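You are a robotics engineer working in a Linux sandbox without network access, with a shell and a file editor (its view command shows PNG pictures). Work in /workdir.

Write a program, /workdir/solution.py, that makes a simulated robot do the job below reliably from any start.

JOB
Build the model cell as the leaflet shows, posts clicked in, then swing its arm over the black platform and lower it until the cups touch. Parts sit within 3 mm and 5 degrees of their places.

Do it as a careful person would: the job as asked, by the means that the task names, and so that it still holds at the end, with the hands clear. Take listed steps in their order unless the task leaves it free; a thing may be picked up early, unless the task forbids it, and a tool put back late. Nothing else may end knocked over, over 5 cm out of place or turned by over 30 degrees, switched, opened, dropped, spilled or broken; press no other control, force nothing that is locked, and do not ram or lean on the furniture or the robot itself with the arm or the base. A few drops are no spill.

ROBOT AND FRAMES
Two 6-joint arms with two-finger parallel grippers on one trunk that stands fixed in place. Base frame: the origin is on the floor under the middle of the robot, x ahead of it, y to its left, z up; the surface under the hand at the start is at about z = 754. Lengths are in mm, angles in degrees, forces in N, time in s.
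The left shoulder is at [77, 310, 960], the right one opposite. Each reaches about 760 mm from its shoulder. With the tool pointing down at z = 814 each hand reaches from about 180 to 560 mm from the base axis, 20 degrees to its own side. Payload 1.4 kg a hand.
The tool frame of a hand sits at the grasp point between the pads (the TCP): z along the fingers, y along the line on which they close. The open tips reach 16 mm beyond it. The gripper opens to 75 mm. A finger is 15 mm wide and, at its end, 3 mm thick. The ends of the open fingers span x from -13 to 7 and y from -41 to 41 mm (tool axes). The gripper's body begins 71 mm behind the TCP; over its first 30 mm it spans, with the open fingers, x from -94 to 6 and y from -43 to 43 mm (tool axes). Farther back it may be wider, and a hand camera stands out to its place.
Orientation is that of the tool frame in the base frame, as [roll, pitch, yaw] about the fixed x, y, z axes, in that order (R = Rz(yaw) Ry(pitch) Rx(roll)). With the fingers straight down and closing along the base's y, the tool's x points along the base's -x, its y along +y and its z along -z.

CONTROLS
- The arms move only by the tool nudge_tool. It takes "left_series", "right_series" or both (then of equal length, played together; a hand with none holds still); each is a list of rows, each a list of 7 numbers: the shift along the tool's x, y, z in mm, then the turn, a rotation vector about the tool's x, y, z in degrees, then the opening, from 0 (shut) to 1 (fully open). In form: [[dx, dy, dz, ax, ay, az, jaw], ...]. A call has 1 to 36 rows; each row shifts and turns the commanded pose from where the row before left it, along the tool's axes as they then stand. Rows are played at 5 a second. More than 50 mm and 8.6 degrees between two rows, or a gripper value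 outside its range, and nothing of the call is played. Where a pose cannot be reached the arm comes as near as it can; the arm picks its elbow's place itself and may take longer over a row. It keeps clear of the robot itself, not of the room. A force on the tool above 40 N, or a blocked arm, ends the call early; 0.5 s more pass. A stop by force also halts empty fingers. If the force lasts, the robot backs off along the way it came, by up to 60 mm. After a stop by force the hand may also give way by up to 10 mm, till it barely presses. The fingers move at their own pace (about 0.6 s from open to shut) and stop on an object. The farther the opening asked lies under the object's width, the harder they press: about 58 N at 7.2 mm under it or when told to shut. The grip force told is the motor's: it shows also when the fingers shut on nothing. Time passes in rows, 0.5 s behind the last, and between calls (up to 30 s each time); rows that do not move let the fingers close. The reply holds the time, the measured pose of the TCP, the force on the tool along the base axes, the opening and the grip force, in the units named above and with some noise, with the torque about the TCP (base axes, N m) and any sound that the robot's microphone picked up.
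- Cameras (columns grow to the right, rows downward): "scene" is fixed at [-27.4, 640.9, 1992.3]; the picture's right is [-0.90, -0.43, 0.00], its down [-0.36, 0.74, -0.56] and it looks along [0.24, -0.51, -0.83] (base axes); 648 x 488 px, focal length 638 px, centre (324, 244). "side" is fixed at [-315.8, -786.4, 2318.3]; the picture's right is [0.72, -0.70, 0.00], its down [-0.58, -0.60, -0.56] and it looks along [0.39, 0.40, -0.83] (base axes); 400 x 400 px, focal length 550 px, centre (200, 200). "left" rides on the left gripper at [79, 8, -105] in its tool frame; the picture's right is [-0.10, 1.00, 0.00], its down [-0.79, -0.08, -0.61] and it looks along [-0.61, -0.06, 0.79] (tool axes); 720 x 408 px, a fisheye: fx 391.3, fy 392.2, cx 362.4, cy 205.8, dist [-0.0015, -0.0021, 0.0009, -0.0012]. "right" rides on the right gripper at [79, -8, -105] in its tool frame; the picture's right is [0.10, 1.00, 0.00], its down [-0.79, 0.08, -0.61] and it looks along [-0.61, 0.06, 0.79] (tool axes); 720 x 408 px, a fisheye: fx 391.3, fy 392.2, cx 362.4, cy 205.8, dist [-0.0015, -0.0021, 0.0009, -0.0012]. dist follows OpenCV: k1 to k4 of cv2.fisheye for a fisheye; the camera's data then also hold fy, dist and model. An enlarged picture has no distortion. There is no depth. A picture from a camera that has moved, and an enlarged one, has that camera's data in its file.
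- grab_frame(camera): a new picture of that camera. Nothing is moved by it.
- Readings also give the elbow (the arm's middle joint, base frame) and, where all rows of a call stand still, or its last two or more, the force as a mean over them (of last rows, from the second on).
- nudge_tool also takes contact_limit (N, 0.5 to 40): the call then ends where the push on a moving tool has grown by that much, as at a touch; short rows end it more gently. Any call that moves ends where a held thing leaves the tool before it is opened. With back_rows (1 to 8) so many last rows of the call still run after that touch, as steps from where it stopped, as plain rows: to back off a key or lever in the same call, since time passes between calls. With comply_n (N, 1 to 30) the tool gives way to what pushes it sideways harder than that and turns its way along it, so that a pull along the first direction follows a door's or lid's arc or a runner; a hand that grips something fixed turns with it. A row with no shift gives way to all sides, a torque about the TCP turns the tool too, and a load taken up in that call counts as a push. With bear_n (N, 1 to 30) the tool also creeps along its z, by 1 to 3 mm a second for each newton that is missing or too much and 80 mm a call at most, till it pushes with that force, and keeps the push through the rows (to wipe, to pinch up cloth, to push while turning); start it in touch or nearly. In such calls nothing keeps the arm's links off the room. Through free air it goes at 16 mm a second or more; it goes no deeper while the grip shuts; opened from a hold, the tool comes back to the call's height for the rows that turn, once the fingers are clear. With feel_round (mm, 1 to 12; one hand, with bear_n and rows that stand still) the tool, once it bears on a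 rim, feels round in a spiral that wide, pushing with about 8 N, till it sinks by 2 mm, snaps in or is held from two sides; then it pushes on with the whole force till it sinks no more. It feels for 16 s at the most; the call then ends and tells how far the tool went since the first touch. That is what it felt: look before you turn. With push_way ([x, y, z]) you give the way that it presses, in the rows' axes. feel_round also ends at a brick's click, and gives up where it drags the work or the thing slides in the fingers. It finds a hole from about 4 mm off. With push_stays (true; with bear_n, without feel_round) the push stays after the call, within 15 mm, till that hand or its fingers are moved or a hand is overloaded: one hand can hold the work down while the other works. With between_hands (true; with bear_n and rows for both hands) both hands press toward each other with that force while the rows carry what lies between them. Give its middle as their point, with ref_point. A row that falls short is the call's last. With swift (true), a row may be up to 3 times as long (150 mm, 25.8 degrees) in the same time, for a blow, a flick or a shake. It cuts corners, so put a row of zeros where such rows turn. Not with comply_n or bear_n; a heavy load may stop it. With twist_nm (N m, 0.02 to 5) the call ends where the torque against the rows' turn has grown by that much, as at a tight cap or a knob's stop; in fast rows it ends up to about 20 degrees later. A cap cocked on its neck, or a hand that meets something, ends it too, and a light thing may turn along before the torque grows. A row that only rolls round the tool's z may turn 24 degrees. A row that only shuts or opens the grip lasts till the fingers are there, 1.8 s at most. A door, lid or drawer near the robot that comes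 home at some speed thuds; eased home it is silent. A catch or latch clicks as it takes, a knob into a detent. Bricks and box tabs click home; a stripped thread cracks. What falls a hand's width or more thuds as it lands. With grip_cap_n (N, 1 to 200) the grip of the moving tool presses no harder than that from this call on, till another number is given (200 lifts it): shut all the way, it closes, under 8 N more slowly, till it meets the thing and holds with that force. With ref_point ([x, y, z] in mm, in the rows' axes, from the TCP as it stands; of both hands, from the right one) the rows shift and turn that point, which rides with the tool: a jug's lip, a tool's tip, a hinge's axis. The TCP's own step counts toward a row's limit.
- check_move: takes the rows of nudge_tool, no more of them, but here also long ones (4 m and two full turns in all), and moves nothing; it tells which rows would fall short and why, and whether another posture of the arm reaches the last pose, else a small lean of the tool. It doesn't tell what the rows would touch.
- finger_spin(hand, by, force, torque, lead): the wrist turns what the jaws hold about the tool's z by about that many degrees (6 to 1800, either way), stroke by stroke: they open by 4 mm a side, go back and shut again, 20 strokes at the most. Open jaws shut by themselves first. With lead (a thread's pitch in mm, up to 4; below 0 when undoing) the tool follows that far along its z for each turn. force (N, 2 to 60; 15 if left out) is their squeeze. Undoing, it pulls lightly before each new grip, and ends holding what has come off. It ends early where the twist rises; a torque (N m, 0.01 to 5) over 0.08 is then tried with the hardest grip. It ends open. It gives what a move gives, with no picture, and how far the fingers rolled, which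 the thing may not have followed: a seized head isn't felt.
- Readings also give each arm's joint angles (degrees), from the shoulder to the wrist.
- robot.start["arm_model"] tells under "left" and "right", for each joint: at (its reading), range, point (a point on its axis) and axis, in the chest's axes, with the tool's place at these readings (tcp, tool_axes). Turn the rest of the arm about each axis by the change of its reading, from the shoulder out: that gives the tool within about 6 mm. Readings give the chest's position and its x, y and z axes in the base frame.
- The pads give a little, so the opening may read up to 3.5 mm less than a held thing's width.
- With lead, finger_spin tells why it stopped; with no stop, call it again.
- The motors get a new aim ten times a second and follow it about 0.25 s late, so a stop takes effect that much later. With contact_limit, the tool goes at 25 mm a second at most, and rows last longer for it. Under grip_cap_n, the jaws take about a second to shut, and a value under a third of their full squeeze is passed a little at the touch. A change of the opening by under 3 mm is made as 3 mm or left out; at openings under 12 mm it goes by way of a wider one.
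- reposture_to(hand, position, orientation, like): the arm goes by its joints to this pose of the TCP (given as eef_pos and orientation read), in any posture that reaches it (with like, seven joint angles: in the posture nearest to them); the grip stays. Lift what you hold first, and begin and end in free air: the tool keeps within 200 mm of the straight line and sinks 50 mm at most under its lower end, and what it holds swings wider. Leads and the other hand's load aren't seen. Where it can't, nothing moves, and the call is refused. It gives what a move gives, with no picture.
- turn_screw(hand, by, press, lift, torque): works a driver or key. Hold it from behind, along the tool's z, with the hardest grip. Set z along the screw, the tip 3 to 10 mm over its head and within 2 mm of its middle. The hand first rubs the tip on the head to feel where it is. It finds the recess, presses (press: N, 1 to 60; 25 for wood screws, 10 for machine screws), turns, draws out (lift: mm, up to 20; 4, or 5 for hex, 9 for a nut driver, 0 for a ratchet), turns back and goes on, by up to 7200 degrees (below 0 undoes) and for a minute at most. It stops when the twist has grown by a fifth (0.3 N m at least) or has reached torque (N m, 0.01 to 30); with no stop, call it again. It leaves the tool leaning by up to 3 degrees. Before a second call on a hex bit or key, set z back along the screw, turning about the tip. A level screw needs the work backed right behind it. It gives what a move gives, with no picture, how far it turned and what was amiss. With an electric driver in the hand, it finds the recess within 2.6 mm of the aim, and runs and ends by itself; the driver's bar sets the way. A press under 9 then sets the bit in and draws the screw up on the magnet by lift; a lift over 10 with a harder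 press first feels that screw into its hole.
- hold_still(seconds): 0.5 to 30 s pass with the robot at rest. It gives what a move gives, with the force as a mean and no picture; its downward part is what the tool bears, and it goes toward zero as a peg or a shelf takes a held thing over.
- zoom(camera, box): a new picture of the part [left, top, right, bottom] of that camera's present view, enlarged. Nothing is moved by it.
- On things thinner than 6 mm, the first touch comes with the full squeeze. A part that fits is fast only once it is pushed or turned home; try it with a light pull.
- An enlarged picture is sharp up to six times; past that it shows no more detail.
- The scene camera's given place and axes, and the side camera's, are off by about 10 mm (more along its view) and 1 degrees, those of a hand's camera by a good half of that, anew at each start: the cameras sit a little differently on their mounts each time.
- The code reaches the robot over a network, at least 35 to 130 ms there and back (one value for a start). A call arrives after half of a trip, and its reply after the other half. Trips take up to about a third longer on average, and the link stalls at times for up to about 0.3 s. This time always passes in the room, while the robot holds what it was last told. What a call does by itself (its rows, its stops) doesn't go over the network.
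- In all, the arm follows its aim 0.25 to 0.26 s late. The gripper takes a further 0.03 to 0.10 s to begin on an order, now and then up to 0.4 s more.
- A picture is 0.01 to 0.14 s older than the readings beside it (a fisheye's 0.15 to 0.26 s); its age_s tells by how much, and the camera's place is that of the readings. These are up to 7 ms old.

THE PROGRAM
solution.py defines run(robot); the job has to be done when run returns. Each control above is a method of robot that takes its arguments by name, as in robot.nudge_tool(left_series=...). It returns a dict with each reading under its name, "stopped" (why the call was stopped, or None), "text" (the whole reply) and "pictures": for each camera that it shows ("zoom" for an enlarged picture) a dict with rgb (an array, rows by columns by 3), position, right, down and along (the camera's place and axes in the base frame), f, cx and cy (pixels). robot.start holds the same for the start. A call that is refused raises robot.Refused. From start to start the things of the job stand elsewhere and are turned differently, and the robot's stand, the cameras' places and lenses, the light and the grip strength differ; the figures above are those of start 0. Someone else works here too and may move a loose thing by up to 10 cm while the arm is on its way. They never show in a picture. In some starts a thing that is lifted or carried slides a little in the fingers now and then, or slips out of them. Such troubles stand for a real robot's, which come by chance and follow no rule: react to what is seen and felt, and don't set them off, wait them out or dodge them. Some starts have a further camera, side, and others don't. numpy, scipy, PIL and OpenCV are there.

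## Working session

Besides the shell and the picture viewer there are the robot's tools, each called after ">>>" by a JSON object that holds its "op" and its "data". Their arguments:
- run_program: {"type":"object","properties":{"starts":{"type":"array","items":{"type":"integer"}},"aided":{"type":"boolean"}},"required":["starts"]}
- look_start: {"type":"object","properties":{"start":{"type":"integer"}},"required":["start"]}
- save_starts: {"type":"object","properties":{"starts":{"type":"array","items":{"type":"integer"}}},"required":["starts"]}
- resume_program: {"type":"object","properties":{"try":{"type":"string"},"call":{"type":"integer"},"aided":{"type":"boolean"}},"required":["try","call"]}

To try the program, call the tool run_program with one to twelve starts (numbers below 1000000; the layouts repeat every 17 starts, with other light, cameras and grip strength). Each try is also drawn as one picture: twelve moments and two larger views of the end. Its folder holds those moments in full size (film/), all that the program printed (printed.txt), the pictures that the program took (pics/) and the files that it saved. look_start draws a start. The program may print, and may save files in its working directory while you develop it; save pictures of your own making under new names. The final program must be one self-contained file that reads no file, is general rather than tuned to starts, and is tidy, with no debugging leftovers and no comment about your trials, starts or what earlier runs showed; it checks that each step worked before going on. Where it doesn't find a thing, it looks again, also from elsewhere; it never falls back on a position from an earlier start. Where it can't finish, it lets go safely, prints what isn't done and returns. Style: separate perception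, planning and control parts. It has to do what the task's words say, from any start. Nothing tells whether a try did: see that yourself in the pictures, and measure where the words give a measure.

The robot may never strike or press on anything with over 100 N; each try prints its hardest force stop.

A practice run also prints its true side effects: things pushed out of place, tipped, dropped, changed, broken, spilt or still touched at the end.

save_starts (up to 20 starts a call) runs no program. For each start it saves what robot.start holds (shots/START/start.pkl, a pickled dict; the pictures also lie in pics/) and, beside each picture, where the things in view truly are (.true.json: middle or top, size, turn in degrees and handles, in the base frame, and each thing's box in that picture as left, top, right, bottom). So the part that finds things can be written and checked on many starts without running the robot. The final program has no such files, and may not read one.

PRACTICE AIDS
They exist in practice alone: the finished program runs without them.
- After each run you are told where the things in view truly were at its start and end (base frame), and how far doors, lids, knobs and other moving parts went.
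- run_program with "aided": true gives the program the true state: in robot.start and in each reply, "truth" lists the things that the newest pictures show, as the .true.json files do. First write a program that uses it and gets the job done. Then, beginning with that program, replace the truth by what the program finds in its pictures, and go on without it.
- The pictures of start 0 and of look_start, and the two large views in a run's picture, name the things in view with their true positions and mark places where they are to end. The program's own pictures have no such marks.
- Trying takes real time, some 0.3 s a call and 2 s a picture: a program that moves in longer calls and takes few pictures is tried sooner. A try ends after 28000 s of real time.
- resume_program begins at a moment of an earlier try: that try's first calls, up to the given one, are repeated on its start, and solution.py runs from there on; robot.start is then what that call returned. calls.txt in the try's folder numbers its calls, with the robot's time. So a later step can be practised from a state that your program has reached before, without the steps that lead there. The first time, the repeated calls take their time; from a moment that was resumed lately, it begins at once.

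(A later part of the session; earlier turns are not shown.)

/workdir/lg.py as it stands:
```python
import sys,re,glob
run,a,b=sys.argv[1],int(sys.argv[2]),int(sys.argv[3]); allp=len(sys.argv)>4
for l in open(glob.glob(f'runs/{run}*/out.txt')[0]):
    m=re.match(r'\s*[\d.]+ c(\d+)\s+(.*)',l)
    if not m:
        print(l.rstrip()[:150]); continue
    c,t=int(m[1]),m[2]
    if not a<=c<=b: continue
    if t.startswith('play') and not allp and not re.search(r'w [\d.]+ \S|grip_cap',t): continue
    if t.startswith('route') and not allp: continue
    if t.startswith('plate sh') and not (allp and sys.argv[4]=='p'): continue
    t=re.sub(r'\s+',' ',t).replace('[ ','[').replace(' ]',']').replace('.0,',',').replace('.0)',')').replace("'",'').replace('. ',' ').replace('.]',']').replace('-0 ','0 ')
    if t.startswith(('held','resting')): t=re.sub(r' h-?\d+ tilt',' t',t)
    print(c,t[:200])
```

```bash
cd /workdir && cat src/a_geometry.py src/c_vision.py
```

```text
"""Builds the model cell: cheeses on the disc, posts round them, platform in its corners, arm swung and lowered.

Lengths are in mm. Places are given in the cell's frame: its origin lies on the red plate under the
turret's axis, z points up, and the disc lies towards -x and +y. The arms' readings are some degrees
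off, so every picture of the plate also calibrates the arm that carries the camera.
"""
import re
from collections import namedtuple
from contextlib import suppress
from copy import copy
from dataclasses import dataclass, replace
from functools import cached_property
from itertools import product

import cv2
import numpy as np
from scipy.sparse.csgraph import dijkstra
from scipy.spatial.transform import Rotation


class Trouble(Exception):
    """A step that cannot be completed."""


# ---------------------------------------------------------------------------------------------
# Geometry
# ---------------------------------------------------------------------------------------------

UP = np.array([0.0, 0.0, 1.0])
DEG = np.pi / 180


def vec(*values):
    return np.array(values, float)


def norm(v):
    return float(np.linalg.norm(v))


def unit(v):
    return v / np.maximum(np.linalg.norm(v, axis=-1, keepdims=True), 1e-12)


def level(heading):
    """The horizontal unit vector at a heading in degrees."""
    return vec(np.cos(heading * DEG), np.sin(heading * DEG), 0)


def heading_of(v):
    return float(np.arctan2(v[1], v[0]) / DEG)


def wrap(angle, period=360.0):
    return (angle + period / 2) % period - period / 2


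def ramp(x, zero, one):
    return np.clip((x - zero) / (one - zero), 0, 1)


def turn(rotation_vector):
    return cv2.Rodrigues(np.asarray(rotation_vector, float))[0]


def turn_vector(rotation):
    return Rotation.from_matrix(rotation).as_rotvec()


def frame(position=(0, 0, 0), rotation=None):
    pose = np.eye(4)
    pose[:3, 3] = position
    if rotation is not None:
        pose[:3, :3] = rotation
    return pose


def upright(position, heading=0.0):
    return frame(position, turn(UP * heading * DEG))


def inverse(pose):
    return frame(-pose[:3, :3].T @ pose[:3, 3], pose[:3, :3].T)


def carry(pose, points):
    return np.asarray(points, float) @ pose[:3, :3].T + pose[:3, 3]


def nudged(pose, step):
    """The pose turned about its own origin by step[:3] and shifted by step[3:], in the outer axes."""
    return frame(pose[:3, 3] + step[3:], turn(step[:3]) @ pose[:3, :3])


def shifted(pose, shift):
    return frame(pose[:3, 3] + shift, pose[:3, :3])


def step_between(start, end):
    """The step with which nudged() takes start to end."""
    return np.r_[turn_vector(end[:3, :3] @ start[:3, :3].T), end[:3, 3] - start[:3, 3]]


def poses_between(start, end, shift, angle):
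    """Poses on the straight way, at most shift mm and angle degrees apart, without the start."""
    step = step_between(start, end)
    count = int(np.ceil(max(norm(step[3:]) / shift, norm(step[:3]) / (angle * DEG), 1e-9)))
    return [nudged(start, step * k / count) for k in range(1, count + 1)]


def ring(radius, height, count=72):
    angles = np.linspace(0, 2 * np.pi, count, endpoint=False)
    return np.c_[radius * np.cos(angles), radius * np.sin(angles), np.full(count, height)]


def box_corners(xs, ys, zs):
    return np.array(list(product(xs, ys, zs)), float)


def hand_pose(point, heading, lean):
    """A tool pose: fingers down, camera looking along the heading, fingertips leaning forward."""
    return frame(point, turn(UP * heading * DEG) @ turn([0, -lean * DEG, 0]) @ np.diag([-1.0, 1.0, -1.0]))


def spread(*sigmas):
    """The information matrix of independent values with these standard deviations."""
    return np.diag(1 / np.array(sigmas, float) ** 2)


def spread_about(point, axes, turns, shifts):
    """The information on a step of nudged() for a body that turns about a point (from its origin) and shifts along axes."""
    slopes = np.kron(np.eye(2), axes)
    slopes[3:, :3] = np.cross(axes.T, -point).T
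    return np.linalg.inv(slopes @ np.diag(np.r_[np.multiply(turns, DEG), shifts] ** 2) @ slopes.T)


# A box with these half sizes, grown all round by the radius.
Solid = namedtuple("Solid", "pose half radius")


def rod(start, end, radius):
    along = unit(end - start)
    across = np.linalg.svd(along[None])[2][1]
    axes = np.stack([across, np.cross(along, across), along], 1)
    return Solid(frame((start + end) / 2, axes), vec(0, 0, norm(end - start) / 2), radius)


def block(xs, ys, zs, radius=0.0):
    """A box with these bounds, its edges rounded by the radius."""
    low, high = np.array([xs, ys, zs], float).T
    return Solid(frame((low + high) / 2), (high - low) / 2 - radius, radius)


def hull_points(solid):
    """Points whose convex hull is the solid."""
    ball = np.vstack([ring(np.cos(angle), np.sin(angle), 8) for angle in (-1.2, -0.4, 0.4, 1.2)])
    return carry(solid.pose, (box_corners(*zip(-solid.half, solid.half))[:, None] + solid.radius * ball).reshape(-1, 3))


def placed_at(pose, solids):
    return [solid._replace(pose=pose @ solid.pose) for solid in solids]


class Obstacles:
    """Some solids, for asking what they are near to and what they hide."""

    def __init__(self, solids):
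        inverses = np.array([inverse(solid.pose) for solid in solids])
        self.rotations, self.shifts = inverses[:, :3, :3].reshape(-1, 3).T, inverses[:, :3, 3]
        self.halves = np.array([solid.half for solid in solids])
        self.radii = np.array([solid.radius for solid in solids])

    def local(self, points):
        return (points @ self.rotations).reshape(len(points), len(self.radii), 3) + self.shifts

    def gap(self, spheres):
        """The least distance to any of these spheres, given as rows of x, y, z and radius."""
        beyond = np.abs(self.local(spheres[:, :3])) - self.halves
        outside = np.maximum(beyond, 0)
        distances = np.sqrt(np.einsum("ijk,ijk->ij", outside, outside)) + np.minimum(beyond.max(-1), 0)
        return float((distances - self.radii - spheres[:, 3:]).min())

    def hide(self, points, eye):
        """Which of the points cannot be seen from the eye."""
        starts = self.local(points + 1.5 * unit(eye - points))
        ways = self.local(eye[None]) - starts + 1e-9
        bounds = np.sign(ways) * (self.halves + self.radii[:, None])
        enter, leave = ((-bounds - starts) / ways).max(-1), ((bounds - starts) / ways).min(-1)
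        return np.any((enter < leave) & (enter < 1) & (leave > 0), 1)


# ---------------------------------------------------------------------------------------------
# Perception: pictures, colours and the fitting of outlines
# ---------------------------------------------------------------------------------------------

GAMMA = 2.0


class Colours:
    """Soft colour classes of an array of RGB values, judged against the table's colour in the same picture."""

    def __init__(self, rgb, table):
        self.rgb = rgb
        logs = np.log((rgb + 4) / (table + 4))
        self.warm = logs[..., 0] - logs[..., 1]
        self.golden = logs[..., 1] - logs[..., 2]
        self.light = rgb.max(-1) / table.max()

    @cached_property
    def red(self):
        return ramp(self.warm - 0.5 * np.maximum(self.golden + 0.14, 0), 0.37, 0.57) * ramp(self.light, 0.15, 0.25)

    @cached_property
    def yellow(self):
        return ramp(self.golden, 0.15, 0.25) * ramp(self.warm, 0.7, 0.55) * ramp(self.light, 0.2, 0.3)

    @cached_property
    def black(self):
        tint = 0.2 * ramp(self.light, 0.45, 0.3)
        return ramp(self.light, 0.75, 0.55) * ramp(self.warm - tint, 0.5, 0.35) * ramp(self.golden - tint, 0.25, 0.15)

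    @cached_property
    def white(self):
        return ramp(self.light, 0.6, 0.8) * ramp(abs(self.warm), 0.25, 0.15) * ramp(self.golden, -0.035, -0.065)

    @cached_property
    def bare(self):
        return ramp(self.light, 0.45, 0.6) * ramp(abs(self.warm), 0.25, 0.15) * ramp(abs(self.golden - 0.05), 0.115, 0.085)

    @cached_property
    def empty(self):
        return np.maximum(self.bare, self.red)


def red_inside(inner, outer):
    return inner.red * (1 - outer.red) * (1 - outer.yellow)


def red_top(inner, outer):
    return inner.red * ramp(outer.warm, 0.25, 0.45) * ramp(outer.rgb[..., 0] / (inner.rgb[..., 0] + 1), 0.9, 0.8)


def dark_on_table(inner, outer):
    return (1 - outer.red) * (1 - outer.yellow) * ramp(inner.rgb[..., 1] / (outer.rgb[..., 1] + 1), 0.8, 0.6)


def dark_on_red(inner, outer):
    return outer.red * ramp(inner.rgb[..., 0] / (outer.rgb[..., 0] + 1), 0.75, 0.6) * (1 - inner.yellow)


def yellow_inside(inner, outer):
    return inner.yellow * (1 - outer.yellow)


def sheen_inside(inner, outer):
    return (1 - outer.yellow) * (1 - inner.red) * (1 - inner.white) * ramp(inner.golden - outer.golden, -0.02, 0.05)


def white_inside(inner, outer):
    return (1 - inner.red) * (1 - inner.yellow) * (1 - outer.white) * ramp(inner.rgb[..., 2] / (outer.rgb[..., 2] + 1), 1.1, 1.3)


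def black_inside(inner, outer):
    return inner.black * ramp(inner.light / (outer.light + 0.01), 0.85, 0.65)


def glossy_inside(inner, outer):
    """Not next to a cheese, whose mirror image blurs the edge."""
    return black_inside(inner, outer) * (1 - outer.yellow)


def grey_inside(inner, outer):
    return ramp(inner.golden, -0.08, -0.14) * (1 - inner.red) * ramp(inner.light, 0.2, 0.3) * ramp(inner.light, 1.5, 1.2)


class View:
    """A picture with its lens and the camera's pose in the cell's frame."""

    def __init__(self, picture):
        self.linear = cv2.GaussianBlur((picture["rgb"].astype(np.float32) / 255) ** GAMMA, (0, 0), 0.6)
        self.rgb = 255 * self.linear ** (1 / GAMMA)
        self.size = vec(*self.rgb.shape[1::-1])
        self.focal = vec(picture["f"], picture.get("fy", picture["f"]))
        self.centre = vec(picture["cx"], picture["cy"])
        self.fisheye = picture["dist"] if picture.get("model") == "fisheye" else None
        u, _, vt = np.linalg.svd(np.stack([picture["right"], picture["down"], picture["along"]], 1))
        self.told_pose = frame(picture["position"], u @ vt)
        self.pose = self.told_pose
        self.hidden = np.zeros(self.rgb.shape[:2], np.uint8)

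    @cached_property
    def table(self):
        """The table's colour."""
        sample = Colours(self.rgb[::4, ::4], np.full(3, 255.0))
        beige = (sample.golden > 0.05) & (sample.golden < 0.32) & (abs(sample.warm) < 0.25) & (sample.light > 0.3)
        return np.median(sample.rgb[beige], 0) if beige.mean() > 0.03 else vec(150, 142, 123)

    @cached_property
    def colours(self):
        return Colours(self.rgb, self.table)

    def pixels(self, points):
        """Where points given in the camera's axes show."""
        if self.fisheye is None:
            scale = 1 / np.maximum(points[..., 2], 1e-3)
        else:
            radius = np.hypot(points[..., 0], points[..., 1]) + 1e-9
            angle = np.minimum(np.arctan2(radius, points[..., 2]), 1.5)
            scale = angle * np.polyval([*self.fisheye[::-1], 1], angle * angle) / radius
        return points[..., :2] * scale[..., None] * self.focal + self.centre

    def project(self, points):
        return self.pixels(carry(inverse(self.pose), points))

    def hide(self, points):
        """Leaves out the part of the picture that a convex body covers."""
        rim = np.round(np.clip(self.project(points), -3000, 3000)).astype(np.int32)
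        cv2.fillConvexPoly(self.hidden, cv2.convexHull(rim), 1)

    def without(self, bodies):
        """A copy with some convex bodies left out."""
        view = copy(self)
        view.hidden = self.hidden.copy()
        for points in bodies:
            view.hide(points)
        return view

    def shows(self, pixels, margin=3):
        inside = np.all((pixels > margin) & (pixels < self.size - margin), -1)
        column, row = np.moveaxis(np.clip(pixels, 0, self.size - 1).astype(int), -1, 0)
        return inside & (self.hidden[row, column] == 0)

    def sample(self, image, pixels):
        """Values of an image of this view's size at an array of pixels, rows by columns by 2."""
        pixels = (pixels - 0.5).astype(np.float32)
        return cv2.remap(image, pixels[..., 0], pixels[..., 1], cv2.INTER_LINEAR, borderMode=cv2.BORDER_REPLICATE)


# Points on an outline, the outline's direction there, a direction out of the body, and the colours expected.
Edge = namedtuple("Edge", "points along outward cue")


class Fit(namedtuple("Fit", "x information count sought weakest")):
    """Fitted values, with how many of the outline's points were found in place, and how well its worst edge shows."""

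    @property
    def share(self):
        return self.count / max(self.sought, 1)


def straight_edge(start, end, outward, cue, spacing):
    count = max(int(norm(end - start) / spacing), 1)
    points = start + (np.arange(count)[:, None] + 0.5) / count * (end - start)
    return Edge(points, np.tile(unit(end - start), (count, 1)), np.tile(outward, (count, 1)), cue)


def round_edge(middle, radius, cue, count):
    outward = ring(1, 0, count)
    return Edge(middle + radius * outward, np.cross(UP, outward), outward, cue)


def part_of(edge, keep):
    return Edge(edge.points[keep], edge.along[keep], edge.outward[keep], edge.cue)


def silhouette(bodies, cue, eye, spacing=1.5):
    """The outline of some convex bodies (arrays of corners) as seen from the eye."""
    forward = unit(np.vstack(bodies).mean(0) - eye)
    across = np.linalg.svd(forward[None])[2][1:]

    def flat(points):
        return (1000 * ((points - eye) @ across.T) / ((points - eye) @ forward)[:, None]).astype(np.float32)

    hulls = [body[cv2.convexHull(flat(body), returnPoints=False)[:, 0]] for body in bodies]
    edges = []
    for hull in hulls:
        steps = np.roll(hull, -1, 0) - hull
        ends = np.cumsum(np.linalg.norm(steps, axis=1))
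        marks = np.arange(spacing / 2, ends[-1], spacing)
        side = np.searchsorted(ends, marks)
        along = unit(steps[side])
        points = hull[side] + steps[side] - (ends[side] - marks)[:, None] * along
        outward = unit(np.cross(along, points - eye))
        outward *= np.sign(np.sum(outward * (points - hull.mean(0)), 1))[:, None]
        free = np.ones(len(points), bool)
        for other in (flat(h) for h in hulls if h is not hull):
            free &= [cv2.pointPolygonTest(other, tuple(p), False) < 0 for p in flat(points + 0.5 * outward).tolist()]
        edges.append(part_of(Edge(points, along, outward, cue), free))
    return edges


def match_edge(view, edge, to_camera, reach):
    """Looks up to reach pixels to both sides of an edge's points for the step in colour that it should show.

    Returns the points that were found, their pixels and normals, and how many were looked for.
    """
    local = carry(to_camera, edge.points)
    pixels = view.pixels(local)
    seen = view.shows(pixels, 4) & (local[:, 2] > 20)
    edge, pixels = part_of(edge, seen), pixels[seen]
    if not len(pixels):
        return edge.points, pixels, pixels, 0
    along = unit(view.pixels(carry(to_camera, edge.points + 0.1 * edge.along)) - pixels)
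    normal = along[:, ::-1] * (1, -1)
    normal *= np.sign(np.sum(normal * (view.pixels(carry(to_camera, edge.points + 0.1 * edge.outward)) - pixels), 1))[:, None]
    offsets = np.arange(-reach - 3, reach + 3.01, 0.5)
    line = pixels[:, None] + offsets[:, None] * normal[:, None]
    linear = sum(view.sample(view.linear, line + k * along[:, None]) for k in (-1, 0, 1)) / 3
    profile = 255 * linear ** (1 / GAMMA)
    inner, outer = (Colours(part, view.table) for part in (profile[:, 2:-10], profile[:, 10:-2]))
    jump = np.linalg.norm(linear[:, 8:-4] - linear[:, 4:-8], axis=-1) / (view.table.max() / 255) ** GAMMA
    score = edge.cue(inner, outer) * np.sqrt(jump) * view.shows(line[:, 6:-6], 2)
    best = np.argmax(score * (1 - 0.6 * (offsets[6:-6] / reach) ** 2), 1)
    rows = np.arange(len(best))
    window = linear[rows[:, None], best[:, None] + np.arange(1, 12)]
    change = unit(window[:, 7] - window[:, 3])
    slope = np.sum(np.diff(window, axis=1) * change[:, None], -1)
    weight = np.maximum(slope - 0.35 * slope[:, 3:7].max(1, keepdims=True), 1e-9)
    offset = offsets[best + 6] + weight @ (np.arange(-4.5, 5) * 0.5) / weight.sum(1)
    found = score[rows, best] > 0.13
    return edge.points[found], (pixels + offset[:, None] * normal)[found], normal[found], len(pixels)


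def fit_outline(views, outline, placed, prior, reaches, start=None, noise=1.0):
    """Finds the values x for which a body's outline lies best on the views' edges.

    placed(x, view) is the body's pose in the camera's axes, outline(eye) its edges as seen from
    a point in its own axes, and prior the information with which x is held to zero.
    """
    x = np.zeros(len(prior)) if start is None else np.array(start, float)
    deltas = np.minimum(1e-3 / np.sqrt(np.diag(prior)), 1e-2)
    for reach in reaches:
        matches, tally = [], []
        for view in views:
            to_camera = placed(x, view)
            found = [match_edge(view, edge, to_camera, reach) for edge in outline(inverse(to_camera)[:3, 3])]
            matches.append((view, *(np.concatenate([f[k] for f in found]) for k in range(3))))
            tally += [(len(f[0]), f[3]) for f in found]

        def misses(values):
            return np.concatenate([np.sum((view.pixels(carry(placed(values, view), points)) - pixels) * normals, 1)
                                   for view, points, pixels, normals in matches])

        miss = misses(x)
        slopes = np.stack([(misses(x + step) - miss) / delta for step, delta in zip(np.diag(deltas), deltas)], 1)
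        step = np.zeros_like(x)
        for scale in np.geomspace(reach / 2, max(reach / 8, 0.5), 8):
            weights = 1 / (1 + ((miss + slopes @ step) / scale) ** 2) ** 1.5 / max(noise, scale) ** 2
            information = slopes.T @ (slopes * weights[:, None])
            step = -np.linalg.solve(information + prior, slopes.T @ (weights * miss) + prior @ x)
        x = x + step
    shown, sought = np.array(tally).T
    return Fit(x, information, int(np.sum(abs(misses(x)) < 1.2)), sought.sum(), np.min((shown + 2) / (sought + 2)))


def rectangle_sides(x0, x1, y0, y1, eye):
    """Each side as start, end, outward direction, and how far outside it the eye is for its height."""
    corners = [vec(x0, y0, 0), vec(x1, y0, 0), vec(x1, y1, 0), vec(x0, y1, 0)]
    for start, end in zip(corners, corners[1:] + corners[:1]):
        along = unit(end - start)
        outward = np.cross(along, UP)
        yield start + 4 * along, end - 4 * along, outward, (eye - start) @ outward / eye[2]


def plate_outline(eye, obstacles):
    """What shows of the plate's edges, the turret's black foot, the disc and the holes."""
    edges = []
    for start, end, outward, slant in rectangle_sides(*PLATE, eye):
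        if slant < 0:
            edges.append(straight_edge(start, end, outward, red_inside, 5))
        elif slant > 0.2:
            edges.append(straight_edge(start, end, outward, red_top, 7))
            edges.append(straight_edge(start + TABLE_Z * UP, end + TABLE_Z * UP, outward, dark_on_table, 7))
    for start, end, outward, slant in rectangle_sides(-FOOT_HALF, FOOT_HALF, -FOOT_HALF, FOOT_HALF, eye):
        height = UP * (FOOT_Z if slant < 0 else 0)
        edges.append(straight_edge(start + height, end + height, outward, dark_on_red, 3))
    edges.append(round_edge(DISC, DISC_RADIUS, dark_on_red, 48))
    edges += [round_edge(hole, HOLE_RADIUS, dark_on_red, 12) for hole in HOLES]
    return [part_of(edge, ~obstacles.hide(edge.points, eye)) for edge in edges]


def cheese_outline(eye):
    """The top is told apart because it looks grey from a low angle."""
    rim, = silhouette([CHEESE_BODY], yellow_inside, eye)
    top = rim.points[:, 2] > CHEESE_HEIGHT / 2
    return [part_of(rim, ~top), part_of(rim, top)._replace(cue=sheen_inside)]


def rolled_cheese_outline(eye):
    return silhouette([carry(ON_RIM, CHEESE_BODY)], yellow_inside, eye)


def post_sides(eye):
    rim, = silhouette([POST_BODY], glossy_inside, eye, 2.4)
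    return [part_of(rim, (rim.points[:, 2] > 0.1) & (rim.points[:, 2] < POST_HEIGHT - POST_CAP - 8))]


def post_ends(eye):
    """The near edge of the black rod's foot, and its border with the white cap."""
    foot = round_edge(0 * UP, POST_RADIUS, black_inside, 60)
    cap = round_edge((POST_HEIGHT - POST_CAP) * UP, POST_RADIUS, white_inside, 48)
    foot, cap = (part_of(edge, edge.outward @ unit(eye * (1, 1, 0)) > 0.55) for edge in (foot, cap))
    return [edge._replace(outward=0 * edge.outward - UP) for edge in (foot, cap)]


def post_outline(eye):
    return post_sides(eye) + post_ends(eye)


def lying_post_outline(eye):
    rim, = silhouette([carry(LYING, POST_BODY)], black_inside, eye)
    beyond_cap = carry(inverse(LYING), rim.points)[:, 2] - (POST_HEIGHT - POST_CAP)
    return [part_of(rim, beyond_cap < -3), part_of(rim, beyond_cap > 3)._replace(cue=white_inside)]


def platform_outline(eye):
    return silhouette(PLATFORM_BODIES, black_inside, eye)


def model_outline(eye):
    """The plain stretches of the model's upper arm and forearm, the end of its wrist, and its cups."""
    upper, fore, wrist = (silhouette([link], grey_inside, eye)[0] for link in MODEL_LINKS)
    return [part_of(upper, abs(upper.points[:, 2] - 130) < 35), part_of(fore, abs(fore.points[:, 0] - 70) < 30),
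            part_of(wrist, wrist.points[:, 0] > 118), *silhouette(MODEL_CUPS, red_inside, eye)]


def finger_outline(width):
    """The edges of both fingers, in the tool's axes."""
    lines = [(FINGER_TIP, UP, 0.6), (FINGER_OUTER, vec(0, 1, 0), 2), (FINGER_INNER, vec(0, -1, 0), 2)]
    edges = []
    for (line, outward, spacing), mirror in product(lines, (vec(1, 1, 1), vec(1, -1, 1))):
        corners = (np.array(line) + vec(0, width / 2, 0)) * mirror
        for start, end in zip(corners, corners[1:]):
            trim = 0.1 * (end - start)
            edges.append(straight_edge(start + trim, end - trim, outward * mirror, black_inside, spacing))
    return edges


def find_mount(view, told_mount):
    """The camera's true pose on the hand, from the open fingers in its picture, or None."""
    edges = finger_outline(JAW_SPAN)
    fits = [fit_outline([view], lambda eye: edges, lambda x, _: inverse(nudged(told_mount, x)),
                        spread(0.007, 0.007, 0.007, 6, 6, 6), (36, 24, 12, 6, 3, 3), np.r_[0, 0, 0, shift])
            for shift in (vec(0, 0, 0), 10 * told_mount[:3, 2], -10 * told_mount[:3, 2], vec(0, 8, 0), vec(0, -8, 0))]
    best = max(fits, key=lambda fit: fit.count)
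    return nudged(told_mount, best.x) if best.share > 0.55 else None


def hide_hand(view, mount, width):
    """Marks the pixels that the hand itself covers."""
    finger = np.array([*FINGER_TIP, *FINGER_OUTER, vec(9, 25, -72), *FINGER_INNER[1:], vec(-95, 4, -50), vec(-95, 25, -72)])
    finger += vec(0, width / 2, 0)
    pad = np.array([*FINGER_TIP, *FINGER_OUTER[:2], *FINGER_INNER[1:3]]) + vec(0, width / 2, 0)
    blade = finger[[3, 4, 5, 7, 8, 9, 10, 11]]
    rail = box_corners((-94, 9), (-62, 62), (-95, -62))
    for body in (pad, blade, pad * (1, -1, 1), blade * (1, -1, 1), rail):
        lines = np.concatenate([np.linspace(a, b, 8) for a, b in product(body, body)])
        local = carry(inverse(mount), lines)
        flat = (local[:, :2] / np.maximum(local[:, 2:], 5)).astype(np.float32)
        hull = local[cv2.convexHull(flat, returnPoints=False)[:, 0]]
        rim = np.concatenate([np.linspace(a, b, 12) for a, b in zip(hull, np.roll(hull, -1, 0))])
        cv2.fillPoly(view.hidden, [np.round(np.clip(view.pixels(rim), -3000, 3000)).astype(np.int32)], 1)
    grow = 2 * int(view.focal[0] / 130) + 1
    view.hidden = cv2.dilate(view.hidden, np.ones((grow, grow), np.uint8))
```

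```bash
cd /workdir && cat src/e_kinematics.py src/f_planning.py
```

```text
# ---------------------------------------------------------------------------------------------
# The arms: kinematics, and their calibration from pictures of the plate
# ---------------------------------------------------------------------------------------------

Posture = namedtuple("Posture", "tool axes points")


class Chain:
    """An arm's six joints in the robot's base frame, with angles in radians."""

    def __init__(self, model, chest):
        joints = [k for k, (low, high) in enumerate(model["range"]) if high > low]
        self.home = np.array(model["at"])[joints] * DEG
        self.limits = np.array(model["range"])[joints].T * DEG
        self.axes = unit(np.array(model["axis"], float)[joints])
        self.points = np.array(model["point"])[joints] + chest
        u, _, vt = np.linalg.svd(np.array(model["tool_axes"]).T)
        self.tool = frame(np.array(model["tcp"]) + chest, u @ vt)

    def posture(self, angles):
        rotation, shift, axes, points = np.eye(3), np.zeros(3), [], []
        for axis, point, angle in zip(self.axes, self.points, angles - self.home):
            axes.append(rotation @ axis)
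            points.append(rotation @ point + shift)
            rotation = rotation @ turn(axis * angle)
            shift = points[-1] - rotation @ point
        return Posture(frame(shift, rotation) @ self.tool, np.array(axes), np.array(points))

    def solve(self, tool, near):
        """The angles, found from a posture near them, that give this tool pose, or None."""
        angles = np.array(near, float)
        scale = vec(200, 200, 200, 1, 1, 1)
        for _ in range(25):
            posture = self.posture(angles)
            miss = step_between(posture.tool, tool) * scale
            if norm(miss) < 0.01:
                return angles
            slopes = joint_slopes(posture.axes, posture.points, posture.tool[:3, 3]) * scale[:, None]
            step = np.linalg.solve(slopes.T @ slopes + 4 * np.eye(6), slopes.T @ miss)
            angles = np.clip(angles + step * min(1, 0.5 / norm(step)), self.limits[0] - 0.2, self.limits[1] + 0.2)
        return None


def joint_slopes(axes, points, origin):
    """How a frame at the origin turns and shifts for each joint's turn, 6 by 6."""
    return np.vstack([axes.T, np.cross(axes, origin - points).T])


class Calibration:
    """Tells where the tool truly is in the cell's frame, from the angles that the motors read.

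    Its values are the pose of the arm's foot, each joint's zero, the sag of three joints under the
    arm's weight, and a last correction of the tool.
    """

    SIGMAS = np.r_[[0.8 * DEG] * 3, [15] * 3, [2.5 * DEG] * 6, [0.3 * DEG] * 3, [0.3 * DEG] * 3, [0.7] * 3]
    PLAY = np.diag(np.r_[[0.12 * DEG] * 3, [0.6] * 3] ** 2)

    def __init__(self, chain, base, mount):
        self.chain, self.first_base, self.mount = chain, base, mount
        self.values = np.zeros(len(self.SIGMAS))
        self.covariance = np.diag(self.SIGMAS ** 2)
        self.sightings = []

    @property
    def base(self):
        foot = frame(self.chain.points[0])
        return nudged(self.first_base @ foot, self.values[:6]) @ inverse(foot)

    def loads(self, angles):
        """The torques of the arm's weight on the shoulder, the elbow and the wrist, in N m."""
        tool, axes, points = self.chain.posture(angles)
        middles = np.array([points[1:3].mean(0), points[2:4].mean(0), carry(tool, (-40, 0, -140))])
        moments = np.cross(middles[None] - points[1:4, None], -UP) * vec(0.012, 0.010, 0.015)[:, None]
        return np.sum(axes[1:4] * np.sum(moments * np.triu(np.ones((3, 3)))[..., None], 1), 1)

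    def bend(self, angles):
        return self.values[6:12] + np.r_[0, self.values[12:15] * self.loads(angles), 0, 0]

    def posture(self, angles):
        """The true posture in the cell's frame."""
        tool, axes, points = self.chain.posture(angles + self.bend(angles))
        base = self.base
        return Posture(base @ tool @ nudged(np.eye(4), self.values[15:]), axes @ base[:3, :3].T, carry(base, points))

    def solve(self, tool, near):
        """The angles that the motors read when the tool truly has this pose, or None."""
        true = self.chain.solve(inverse(self.base) @ tool @ inverse(nudged(np.eye(4), self.values[15:])), near)
        return None if true is None else true - self.bend(true - self.bend(true))

    def camera(self, angles):
        """The camera's pose, and its slopes with respect to the values."""
        tool, axes, points = self.posture(angles)
        pose = tool @ self.mount
        joints = joint_slopes(axes, points, pose[:3, 3])
        foot, hand = (np.hstack([joint_slopes(rotation.T, origin, pose[:3, 3]), np.vstack([np.zeros((3, 3)), rotation])])
                      for rotation, origin in ((np.eye(3), points[0]), (tool[:3, :3], tool[:3, 3])))
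        return pose, np.hstack([foot, joints, joints[:, 1:4] * self.loads(angles), hand])

    def expected_camera(self, angles):
        """The camera's pose and its covariance."""
        pose, slopes = self.camera(angles)
        return pose, slopes @ self.covariance @ slopes.T + self.PLAY

    def learn(self, angles, camera, information):
        """Takes in a camera pose that was seen; it replaces an earlier one from much the same posture."""
        weight = np.linalg.solve(np.eye(6) + information @ self.PLAY, information)
        self.sightings = [s for s in self.sightings if np.abs(s[0] - angles).max() > 3 * DEG] + [(angles, camera, weight)]
        for _ in range(3 if len(self.sightings) < 4 else 1):
            normal, pull = np.diag(self.SIGMAS ** -2), -self.values / self.SIGMAS ** 2
            for at, seen, weight in self.sightings:
                pose, slopes = self.camera(at)
                normal += slopes.T @ weight @ slopes
                pull += slopes.T @ weight @ step_between(pose, seen)
            self.covariance = np.linalg.inv(normal)
            self.values = self.values + self.covariance @ pull


# ---------------------------------------------------------------------------------------------
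# Planning: hand poses, and free ways between them
# ---------------------------------------------------------------------------------------------

TRAVEL_MARGIN = 28.0
JOINT_MARGIN = 3 * DEG
LEAST_ELBOW = 30 * DEG  # short of this the arm is nearly stretched out
HOVER = 80.0
MODEL_OPENING = 46.0
MARKS = np.array([(0, 0, 60), (90, 0, -110), (-44, 0, -230)], float)


def grip_on(kind, lean):
    """The tool's pose in the axes of a part that it holds with this lean."""
    depth = kind.depth - 5.5 * abs(np.sin(lean * DEG))
    tip = vec(-depth * np.tan((24 - lean) * DEG), 0, kind.hold - depth)
    return hand_pose(tip, 0, lean) @ frame((0, 0, -FINGER_TIP[0][2]))


def backed_off(tool, distance):
    """The tool drawn back between straight up and its own axis, so that its camera sees where it was."""
    return shifted(tool, distance * unit(UP - tool[:3, 2]))


def looking_at(point, heading, lean, distance):
    """A tool pose whose camera sees the point above the fingertips."""
    return hand_pose(point, heading, lean) @ frame(-distance * vec(-0.45, 0, 0.89) - vec(79, 0, -105))


def link_spheres(posture):
    """The wrist's motors, the forearm and the elbow."""
    _, _, elbow, wrist, motor, _ = posture.points
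    ahead = unit(wrist - elbow)
    above = np.cross(ahead, posture.axes[2])
    spheres = [(*motor + 15 * unit(motor - posture.points[5] + posture.tool[:3, 2] * 35), 45), (*wrist, 42), (*elbow, 60)]
    return np.array(spheres + [(*elbow + k * (wrist - elbow) + 55 * (1 - k) * above, 42) for k in (0.25, 0.5, 0.75)])


class Planner:
    """Judges postures of one arm among fixed solids: with its hand as it is, or empty and opened to a width."""

    def __init__(self, arm, solids, width=None):
        self.calibration = arm.calibration
        self.things, self.ground = Obstacles(solids), Obstacles(GROUND)
        self.spheres = hand_spheres(width or max(arm.width, arm.opening))
        if arm.load and not width:
            held = arm.load.kind.spheres
            self.spheres = np.vstack([self.spheres, np.c_[carry(arm.load.pose, held[:, :3]), held[:, 3]]])
        self.limits = arm.chain.limits + [[JOINT_MARGIN], [-JOINT_MARGIN]]
        self.limits[0, 2] = LEAST_ELBOW

    def reach(self, tool, near=None):
        """The joint angles for a tool pose, or None."""
        if near is None:
            chain = self.calibration.chain
            bearing = heading_of(carry(inverse(self.calibration.base), tool[:3, 3]) - chain.points[0])
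            near = vec(bearing * chain.axes[0, 2], 35, 80, 55, 90, 0) * DEG
        angles = self.calibration.solve(tool, near)
        return angles if angles is not None and np.all((angles > self.limits[0]) & (angles < self.limits[1])) else None

    def clearance(self, angles, working=False):
        """The least gap between the arm and anything else; at work, fingertips and load may come near the ground."""
        posture = self.calibration.posture(angles)
        hand = np.c_[carry(posture.tool, self.spheres[:, :3]), self.spheres[:, 3]]
        upper_arm = Obstacles([rod(posture.points[0] - 60 * UP, posture.points[2], 48)])
        return min(self.things.gap(np.vstack([hand, link_spheres(posture)])), upper_arm.gap(hand),
                   self.ground.gap(hand[self.spheres[:, 2] < -30] if working else hand))

    def room(self, tools):
        """The least clearance at work in a row of tool poses, or None if one is out of reach."""
        angles, gaps = None, []
        for tool in tools:
            angles = self.reach(tool, angles)
            if angles is None:
                return None
            gaps.append(self.clearance(angles, working=True))
        return min(gaps)

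    def sees(self, tool, points):
        """The share of these points that the camera has in view."""
        camera = tool @ self.calibration.mount
        _, down, along = carry(inverse(camera), points).T
        return np.mean((abs(down) < 0.53 * along) & ~self.things.hide(points, camera[:3, 3]))

    def marks(self, angles):
        return carry(self.calibration.posture(angles).tool, MARKS)

    def route(self, start, goal):
        """Postures that lead from start to goal; near these two the way may be as tight as they are."""
        ends = [(self.marks(angles), self.clearance(angles)) for angles in (start, goal)]

        def spare(angles):
            marks = self.marks(angles)
            allowed = [gap - 2 + 0.2 * np.linalg.norm(marks - at, axis=1).max() for at, gap in ends]
            return self.clearance(angles) - min(TRAVEL_MARGIN, *allowed)

        def free(a, b):
            length = 1.3 * np.linalg.norm(self.marks(a) - self.marks(b), axis=1).max() + 1
            done = 0
            while done < length:
                gap = spare(a + (b - a) * done / length)
                if gap < 0:
                    return False
                done += max(gap, 8)
            return True

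        nodes, verdicts, random = [start, goal], {}, np.random.default_rng(0)
        for scatter in (0.3, 0.5, 0.8, 1.0, 1.0, 1.3, 1.3):
            marks = np.array([self.marks(angles) for angles in nodes])
            lengths = np.linalg.norm(marks[:, None] - marks, axis=-1).mean(-1) + 40
            while True:
                for (a, b), passable in verdicts.items():
                    if not passable:
                        lengths[a, b] = lengths[b, a] = 0
                distances, before = dijkstra(lengths, indices=1, return_predecessors=True)
                if np.isinf(distances[0]) or len(verdicts) > 12 * len(nodes):
                    break
                way = [0]
                while way[-1] != 1:
                    way.append(before[way[-1]])
                for a, b in zip(way, way[1:]):
                    if (a, b) not in verdicts:
                        verdicts[a, b] = free(nodes[a], nodes[b])
                    if not verdicts[a, b]:
                        break
                else:
                    return [nodes[k] for k in way]
            for share in np.clip(random.uniform(-0.3, 1.3, 90), 0, 1):
                noise = scatter * random.normal(0, vec(16, 16, 20, 18, 12, 20) * DEG)
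                angles = np.clip(start + share * (goal - start) + noise, *self.limits)
                if spare(angles) > 4:
                    nodes.append(angles)
        raise Trouble("no free way for the hand")


Choice = namedtuple("Choice", "score pose")
Transfer = namedtuple("Transfer", "score arm lean grip pose")
Handhold = namedtuple("Handhold", "score arm point grip end")


def best_turn(arm, planner, kind, pose, grip, way):
    """Of the poses that a part's symmetry allows, the one with the most room on a way and the best sight at its start."""
    choices = []
    for angle in np.arange(0, 360, kind.period):
        part = pose @ upright((0, 0, 0), angle)
        tools = way(part @ grip)
        turned = abs(wrap(heading_of(np.cross(tools[0][:3, 1], UP)) - heading_of(pose[:3, 3] - arm.foot)))
        room = planner.room(tools) if turned < 118 else None
        if room is not None and room > 2:
            sight = planner.sees(tools[0], carry(part, kind.spheres[:, :3]))
            choices.append(Choice(30 * np.log(min(room, 30)) - turned / 10 + 80 * sight ** 2, part))
    return max(choices, key=lambda choice: choice.score, default=None)


def post_approach(outward):
    return 30 * UP + 16 * outward


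def plan_put(arm, planner, kind, grip, goal, approach):
    return best_turn(arm, planner, kind, goal, grip, lambda tool: [
        tool, shifted(tool, approach), shifted(tool, kind.lift * UP)])


def plan_pick(arm, planner, thing, grip):
    return best_turn(arm, planner, thing.kind, thing.pose, grip, lambda tool: [
        backed_off(tool, HOVER), backed_off(tool, HOVER / 2), tool, shifted(tool, thing.kind.lift * UP)])


def plan_transfer(bench, thing, goal, approach):
    """Chooses the arm and the grip that suit both taking a part and, unless it is toppled, putting it at the goal."""
    kind, plans = thing.kind, []
    for arm in bench.arms:
        planner = Planner(arm, bench.standing(thing), kind.opening)
        for (heading, lean), cost in kind.grips.items():
            grip = upright((0, 0, 0), heading) @ grip_on(kind, lean)
            put = plan_put(arm, planner, kind, grip, goal, approach) if kind is akin(kind)[0] else Choice(0, None)
            pick = put and plan_pick(arm, planner, thing, grip)
            if pick:
                plans.append(Transfer(pick.score + put.score - cost, arm, lean, grip, pick.pose))
    return max(plans, key=lambda plan: plan.score, default=None)


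def open_spots(bench, arm):
    """Places on the bare table with room around them, those nearest to the hand first."""
    things = Obstacles(bench.solids(arm))
    spots = [carry(bench.chest, (x, y, 0)) * (1, 1, 0) + TABLE_Z * UP for x, y in product(range(280, 600, 50), range(-420, 421, 60))]
    spots = [spot for spot in spots if 220 < norm((spot - arm.foot)[:2]) < 600
             and ground_under(spot + ring(45, 0, 8)).max() < 0 and things.gap(np.r_[spot + 20 * UP, 0][None]) > 55]
    return sorted(spots, key=lambda spot: norm(spot - arm.tool[:3, 3]))


def plan_uprighting(bench, arm):
    """Where a post that is held crosswise can stand on the table while the hand turns up about its cap, and how."""
    planner = Planner(arm, bench.solids(arm), arm.width)
    pose = arm.load.pose @ LYING
    leans = np.linspace(np.arctan2(-pose[0, 2], -pose[2, 2]) / DEG, 5, 9)
    for spot, aside in product(open_spots(bench, arm), (0, 35, -35)):
        post = upright(spot + PEG_LENGTH * UP, heading_of(spot - arm.foot) + aside)
        tools = [post @ hand_pose(POST.hold * UP, 0, lean) @ frame(-carry(pose, POST.hold * UP)) for lean in leans]
        if (planner.room([shifted(tools[0], 25 * UP), *tools[::2]]) or 0) > 15:
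            return post, tools
    return None


def plan_laying(bench, arm):
    """A pose in the open for a toppled part that is held; a cheese is tipped so far that it falls flat."""
    planner, kind = Planner(arm, bench.solids(arm), arm.width + 16), arm.load.kind
    choices = []
    for rank, spot in enumerate(open_spots(bench, arm)[:15]):
        for heading, tilt in product(range(0, 360, 30), (50, -50) if kind is ROLLED_CHEESE else [0]):
            part = upright(spot, heading) @ frame((0, 0, 0), turn(SIDEWAYS * tilt * DEG))
            part[2, 3] += TABLE_Z + 1.5 - carry(part, kind.corners)[:, 2].min()
            tool = part @ inverse(arm.load.pose)
            points = carry(part, kind.spheres[:, :3])
            turned = abs(wrap(heading_of(np.cross(tool[:3, 1], UP)) - heading_of(spot - arm.foot)))
            if turned < 100 and ground_under(points).max() < 0 and planner.things.gap(np.c_[points, kind.spheres[:, 3]]) > 35:
                room = planner.room([tool, drawn_back(tool, 50), shifted(tool, 40 * UP)]) or 0
                if room > 8:
                    choices.append(Choice(min(room, 25) - rank - turned / 5 - 40 * tool[2, 2], part))
    if not choices:
        raise Trouble(f"there is no room to lay the {kind.name} down")
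    return max(choices, key=lambda choice: choice.score).pose


def drawn_back(tool, distance):
    return tool @ frame((0, 0, -distance))


def plan_handhold(bench, goal):
    """Chooses the grip on the model's forearm that takes it farthest towards a setting, or None."""
    settings = np.linspace(bench.setting, goal, 8)
    beyond = 8 * unit(goal - bench.setting)
    plans = []
    for arm in bench.arms:
        planners = [Planner(arm, bench.standing(model=model_solids(s)[:-1]), MODEL_OPENING) for s in settings]
        for along, heading, lean, roll in product((55, 75, 95), (0, 180), range(-30, 61, 15), (0, 25, -25, 50, -50)):
            point = ELBOW + along * FOREARM
            grip = frame(point, turn(FOREARM * roll * DEG)) @ drawn_back(hand_pose((0, 0, 0), heading, lean), 4)
            rooms = []
            for planner, setting in zip(planners, settings):
                tool = model_pose(setting) @ grip
                room = planner.room([tool, drawn_back(tool, HOVER / 2), drawn_back(tool, HOVER)])
                if (room or 0) < 4 or planner.reach(model_pose(setting + beyond) @ grip) is None:
                    break
                rooms.append(room)
            if len(rooms) > 1:
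                score = 40 * len(rooms) + 20 * np.log(min(*rooms, 15)) + along / 4 - abs(roll) / 5
                plans.append(Handhold(score, arm, point, grip, settings[len(rooms) - 1]))
    return max(plans, key=lambda plan: plan.score, default=None)
```

```bash
cd /workdir && python3 lg.py 028_start4 92 128 a | cut -c1-190
```

```text
92 resting post [45.4 247.3 1] t [0 -0] d [0 0 0 0.2 0.2 0.7] *0.87/81 TRUE [45 247 0] -90.0
93 play l 6 p[43.7 253.8 113.5] h-75 l10 err [-0.3 1.3 1.4] r0.4 F [0 1 1] w 31.6
94 play l 3 p[43.4 252.7 111.2] h-75 l10 err [-0.9 1.5 0.5] r0.3 F [0 1 -1] w 31.6
95 play l 0 p[43.4 252.8 111.2] h-75 l10 err [-0.9 1.6 0.5] r0.3 F [-1 2 0] w 11.0
96 play l 5 p[41.6 254.6 145.1] h-75 l10 err [-1.8 1.8 -6.2] r0.7 F [0 0 -1] w 11.0
97 held post [42 251 35.1] t [0.8 -0.6] d [0.6 0.4 0 -0.5 1.2 0.4] *0.92/68 0.88/30 TRUE [43 249 33] -90.0
97 route 3 clear 25..12 q [50 48 55 78 79 -101] t0.2
98 play l 14 p[-20.6 123.1 139.9] h-150 l11 err [0.1 0 0.1] r0.4 F [-1 1 -0] w 11.0
99 held post [-25.5 119.2 29.8] t [0.6 0.7] d [-0.1 0.5 0 -0.8 -0.4 -0] 0.97/29 *0.75/53 TRUE [-26 120 29] -165.0
100 play l 4 p[-34.1 124.1 123.3] h-150 l11 err [-0.4 0.9 -3.7] r0.6 F [1 -1 0] w 11.0
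101 play l 3 p[-33.8 123.1 127.1] h-150 l11 err [-0.4 0.8 -3.5] r0.6 F [0 0 -1] w 11.0
102 held post [-38.4 120.5 17] t [0.7 0] d [0.2 0.1 0 -0.1 0.3 0] 0.94/15 *0.42/31 TRUE [-39 120 16] -165.0
103 play l 12 p[-37 123.2 120] h-150 l10 err [-1 1.2 7] r0.4 F [0 -1 4] w 11.0
104 held post [-39.8 121.1 10.7] t [-0.4 0] d [0 0 0 0 0.1 0.2] 0.87/13 *0.48/31 TRUE [-41 120 9] -165.0
105 play l 12 p[-36 122 120.2] h-150 l10 err [0.5 0.4 7.9] r0.9 F [0 -1 4] w 11.0
106 held post [-37.9 119.1 10.8] t [-0.9 0.1] d [0.1 -0.2 0 0.5 0.1 0.1] 0.86/19 *0.46/34 TRUE [-40 119 9] -165.0
107 play l 12 p[-37.5 122.4 120.1] h-150 l10 err [-0.1 0.4 7.7] r0.8 F [0 0 4] w 11.0
108 held post [-41.2 119.5 10.7] t [-0.3 0.1] d [0 -0.1 0 0 0.2 0] 0.87/13 *0.46/30 TRUE [-43 119 9] -165.0
109 play l 12 p[-37.5 122 120.1] h-150 l11 err [-0.1 -0.1 7.8] r0.5 F [0 -1 3] w 11.0
110 held post [-42 119 10.8] t [0 -0] d [0 -0.3 0 0.6 0.1 0] 0.94/15 *0.48/31 TRUE [-43 118 10] -165.0
111 play l 12 p[-37.9 121.9 120.1] h-150 l11 err [-0.3 -0.5 8.1] r0.5 F [1 0 4] w 11.0
112 held post [-42.2 119.2 10.7] t [0 -0] d [0 0 0 0 0 -0] 0.93/14 *0.50/32 TRUE [-44 118 10] -165.0
113 play l 12 p[-37.6 122.5 120.1] h-150 l11 err [-0.2 -0.3 8] r0.5 F [0 -2 4] w 11.0
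114 held post [-42.2 119.5 10.7] t [0 0] d [0 0 0 0 0 -0] 0.88/14 *0.51/31 TRUE [-44 119 10] -165.0
115 play l 12 p[-37.8 123 120] h-150 l11 err [-0.5 0 7.9] r0.6 F [1 -1 4] w 11.0
116 held post [-42.4 119.8 10.7] t [0.1 0.1] d [0 0 0 0 0 0] 0.81/13 *0.62/32 TRUE [-44 119 10] -165.0
117 play l 12 p[-36.9 122 119.9] h-150 l11 err [0.2 -1.1 7.9] r0.8 F [1 -1 4] w 11.0
118 held post [-41.2 118.7 10.7] t [0.1 0.2] d [0 0.1 0 -0.2 0 -0] 0.94/15 *0.48/31 TRUE [-43 118 9] -165.0
119 play l 12 p[-38 122 119.8] h-150 l11 err [-0.5 -1.6 7.7] r0.7 F [0 -1 5] w 11.0
120 held post [-41.7 119.5 10.7] t [0 -0] d [0 0 0 0.1 0 0] 0.87/13 *0.51/33 TRUE [-43 119 9] -165.0
121 play l 12 p[-36.8 122.4 119.9] h-150 l11 err [0.6 -1.5 7.9] r0.9 F [1 -1 5] w 11.0
122 held post [-41.3 119.2 10.7] t [0 0.1] d [0.1 0 0 0 0 0] 0.87/13 *0.48/31 TRUE [-43 118 9] -165.0
123 play l 12 p[-38 123.6 119.8] h-150 l11 err [-0.2 -0.6 7.7] r0.8 F [0 -1 4] w 11.0
124 held post [-44 119.9 10.7] t [0.9 0.5] d [-0.6 0.8 0 -1.6 -0.9 -0.1] 0.89/16 *0.61/31 TRUE [-44 120 10] -165.0
125 play l 12 p[-37.3 122.4 112.5] h-150 l10 err [0.4 -1.4 0.4] r0.3 F [1 -1 2] w 11.0
126 held post [-41.9 120.5 3.1] t [0.4 -0.4] d [0 0 0 0 0.1 0] 0.87/13 *0.47/28 TRUE [-42 120 2] -165.0
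127 play l 4 p[-37.4 123.1 111.2] h-150 l10 err [7.5 -8 21.5] r3.7 F [-2 1 7] w 11.0
128 play l 2 p[-38.2 122.7 110.4] h-150 l10 err [11.3 -13.1 33.3] r5.5 F [-1 1 11] w 11.0
```

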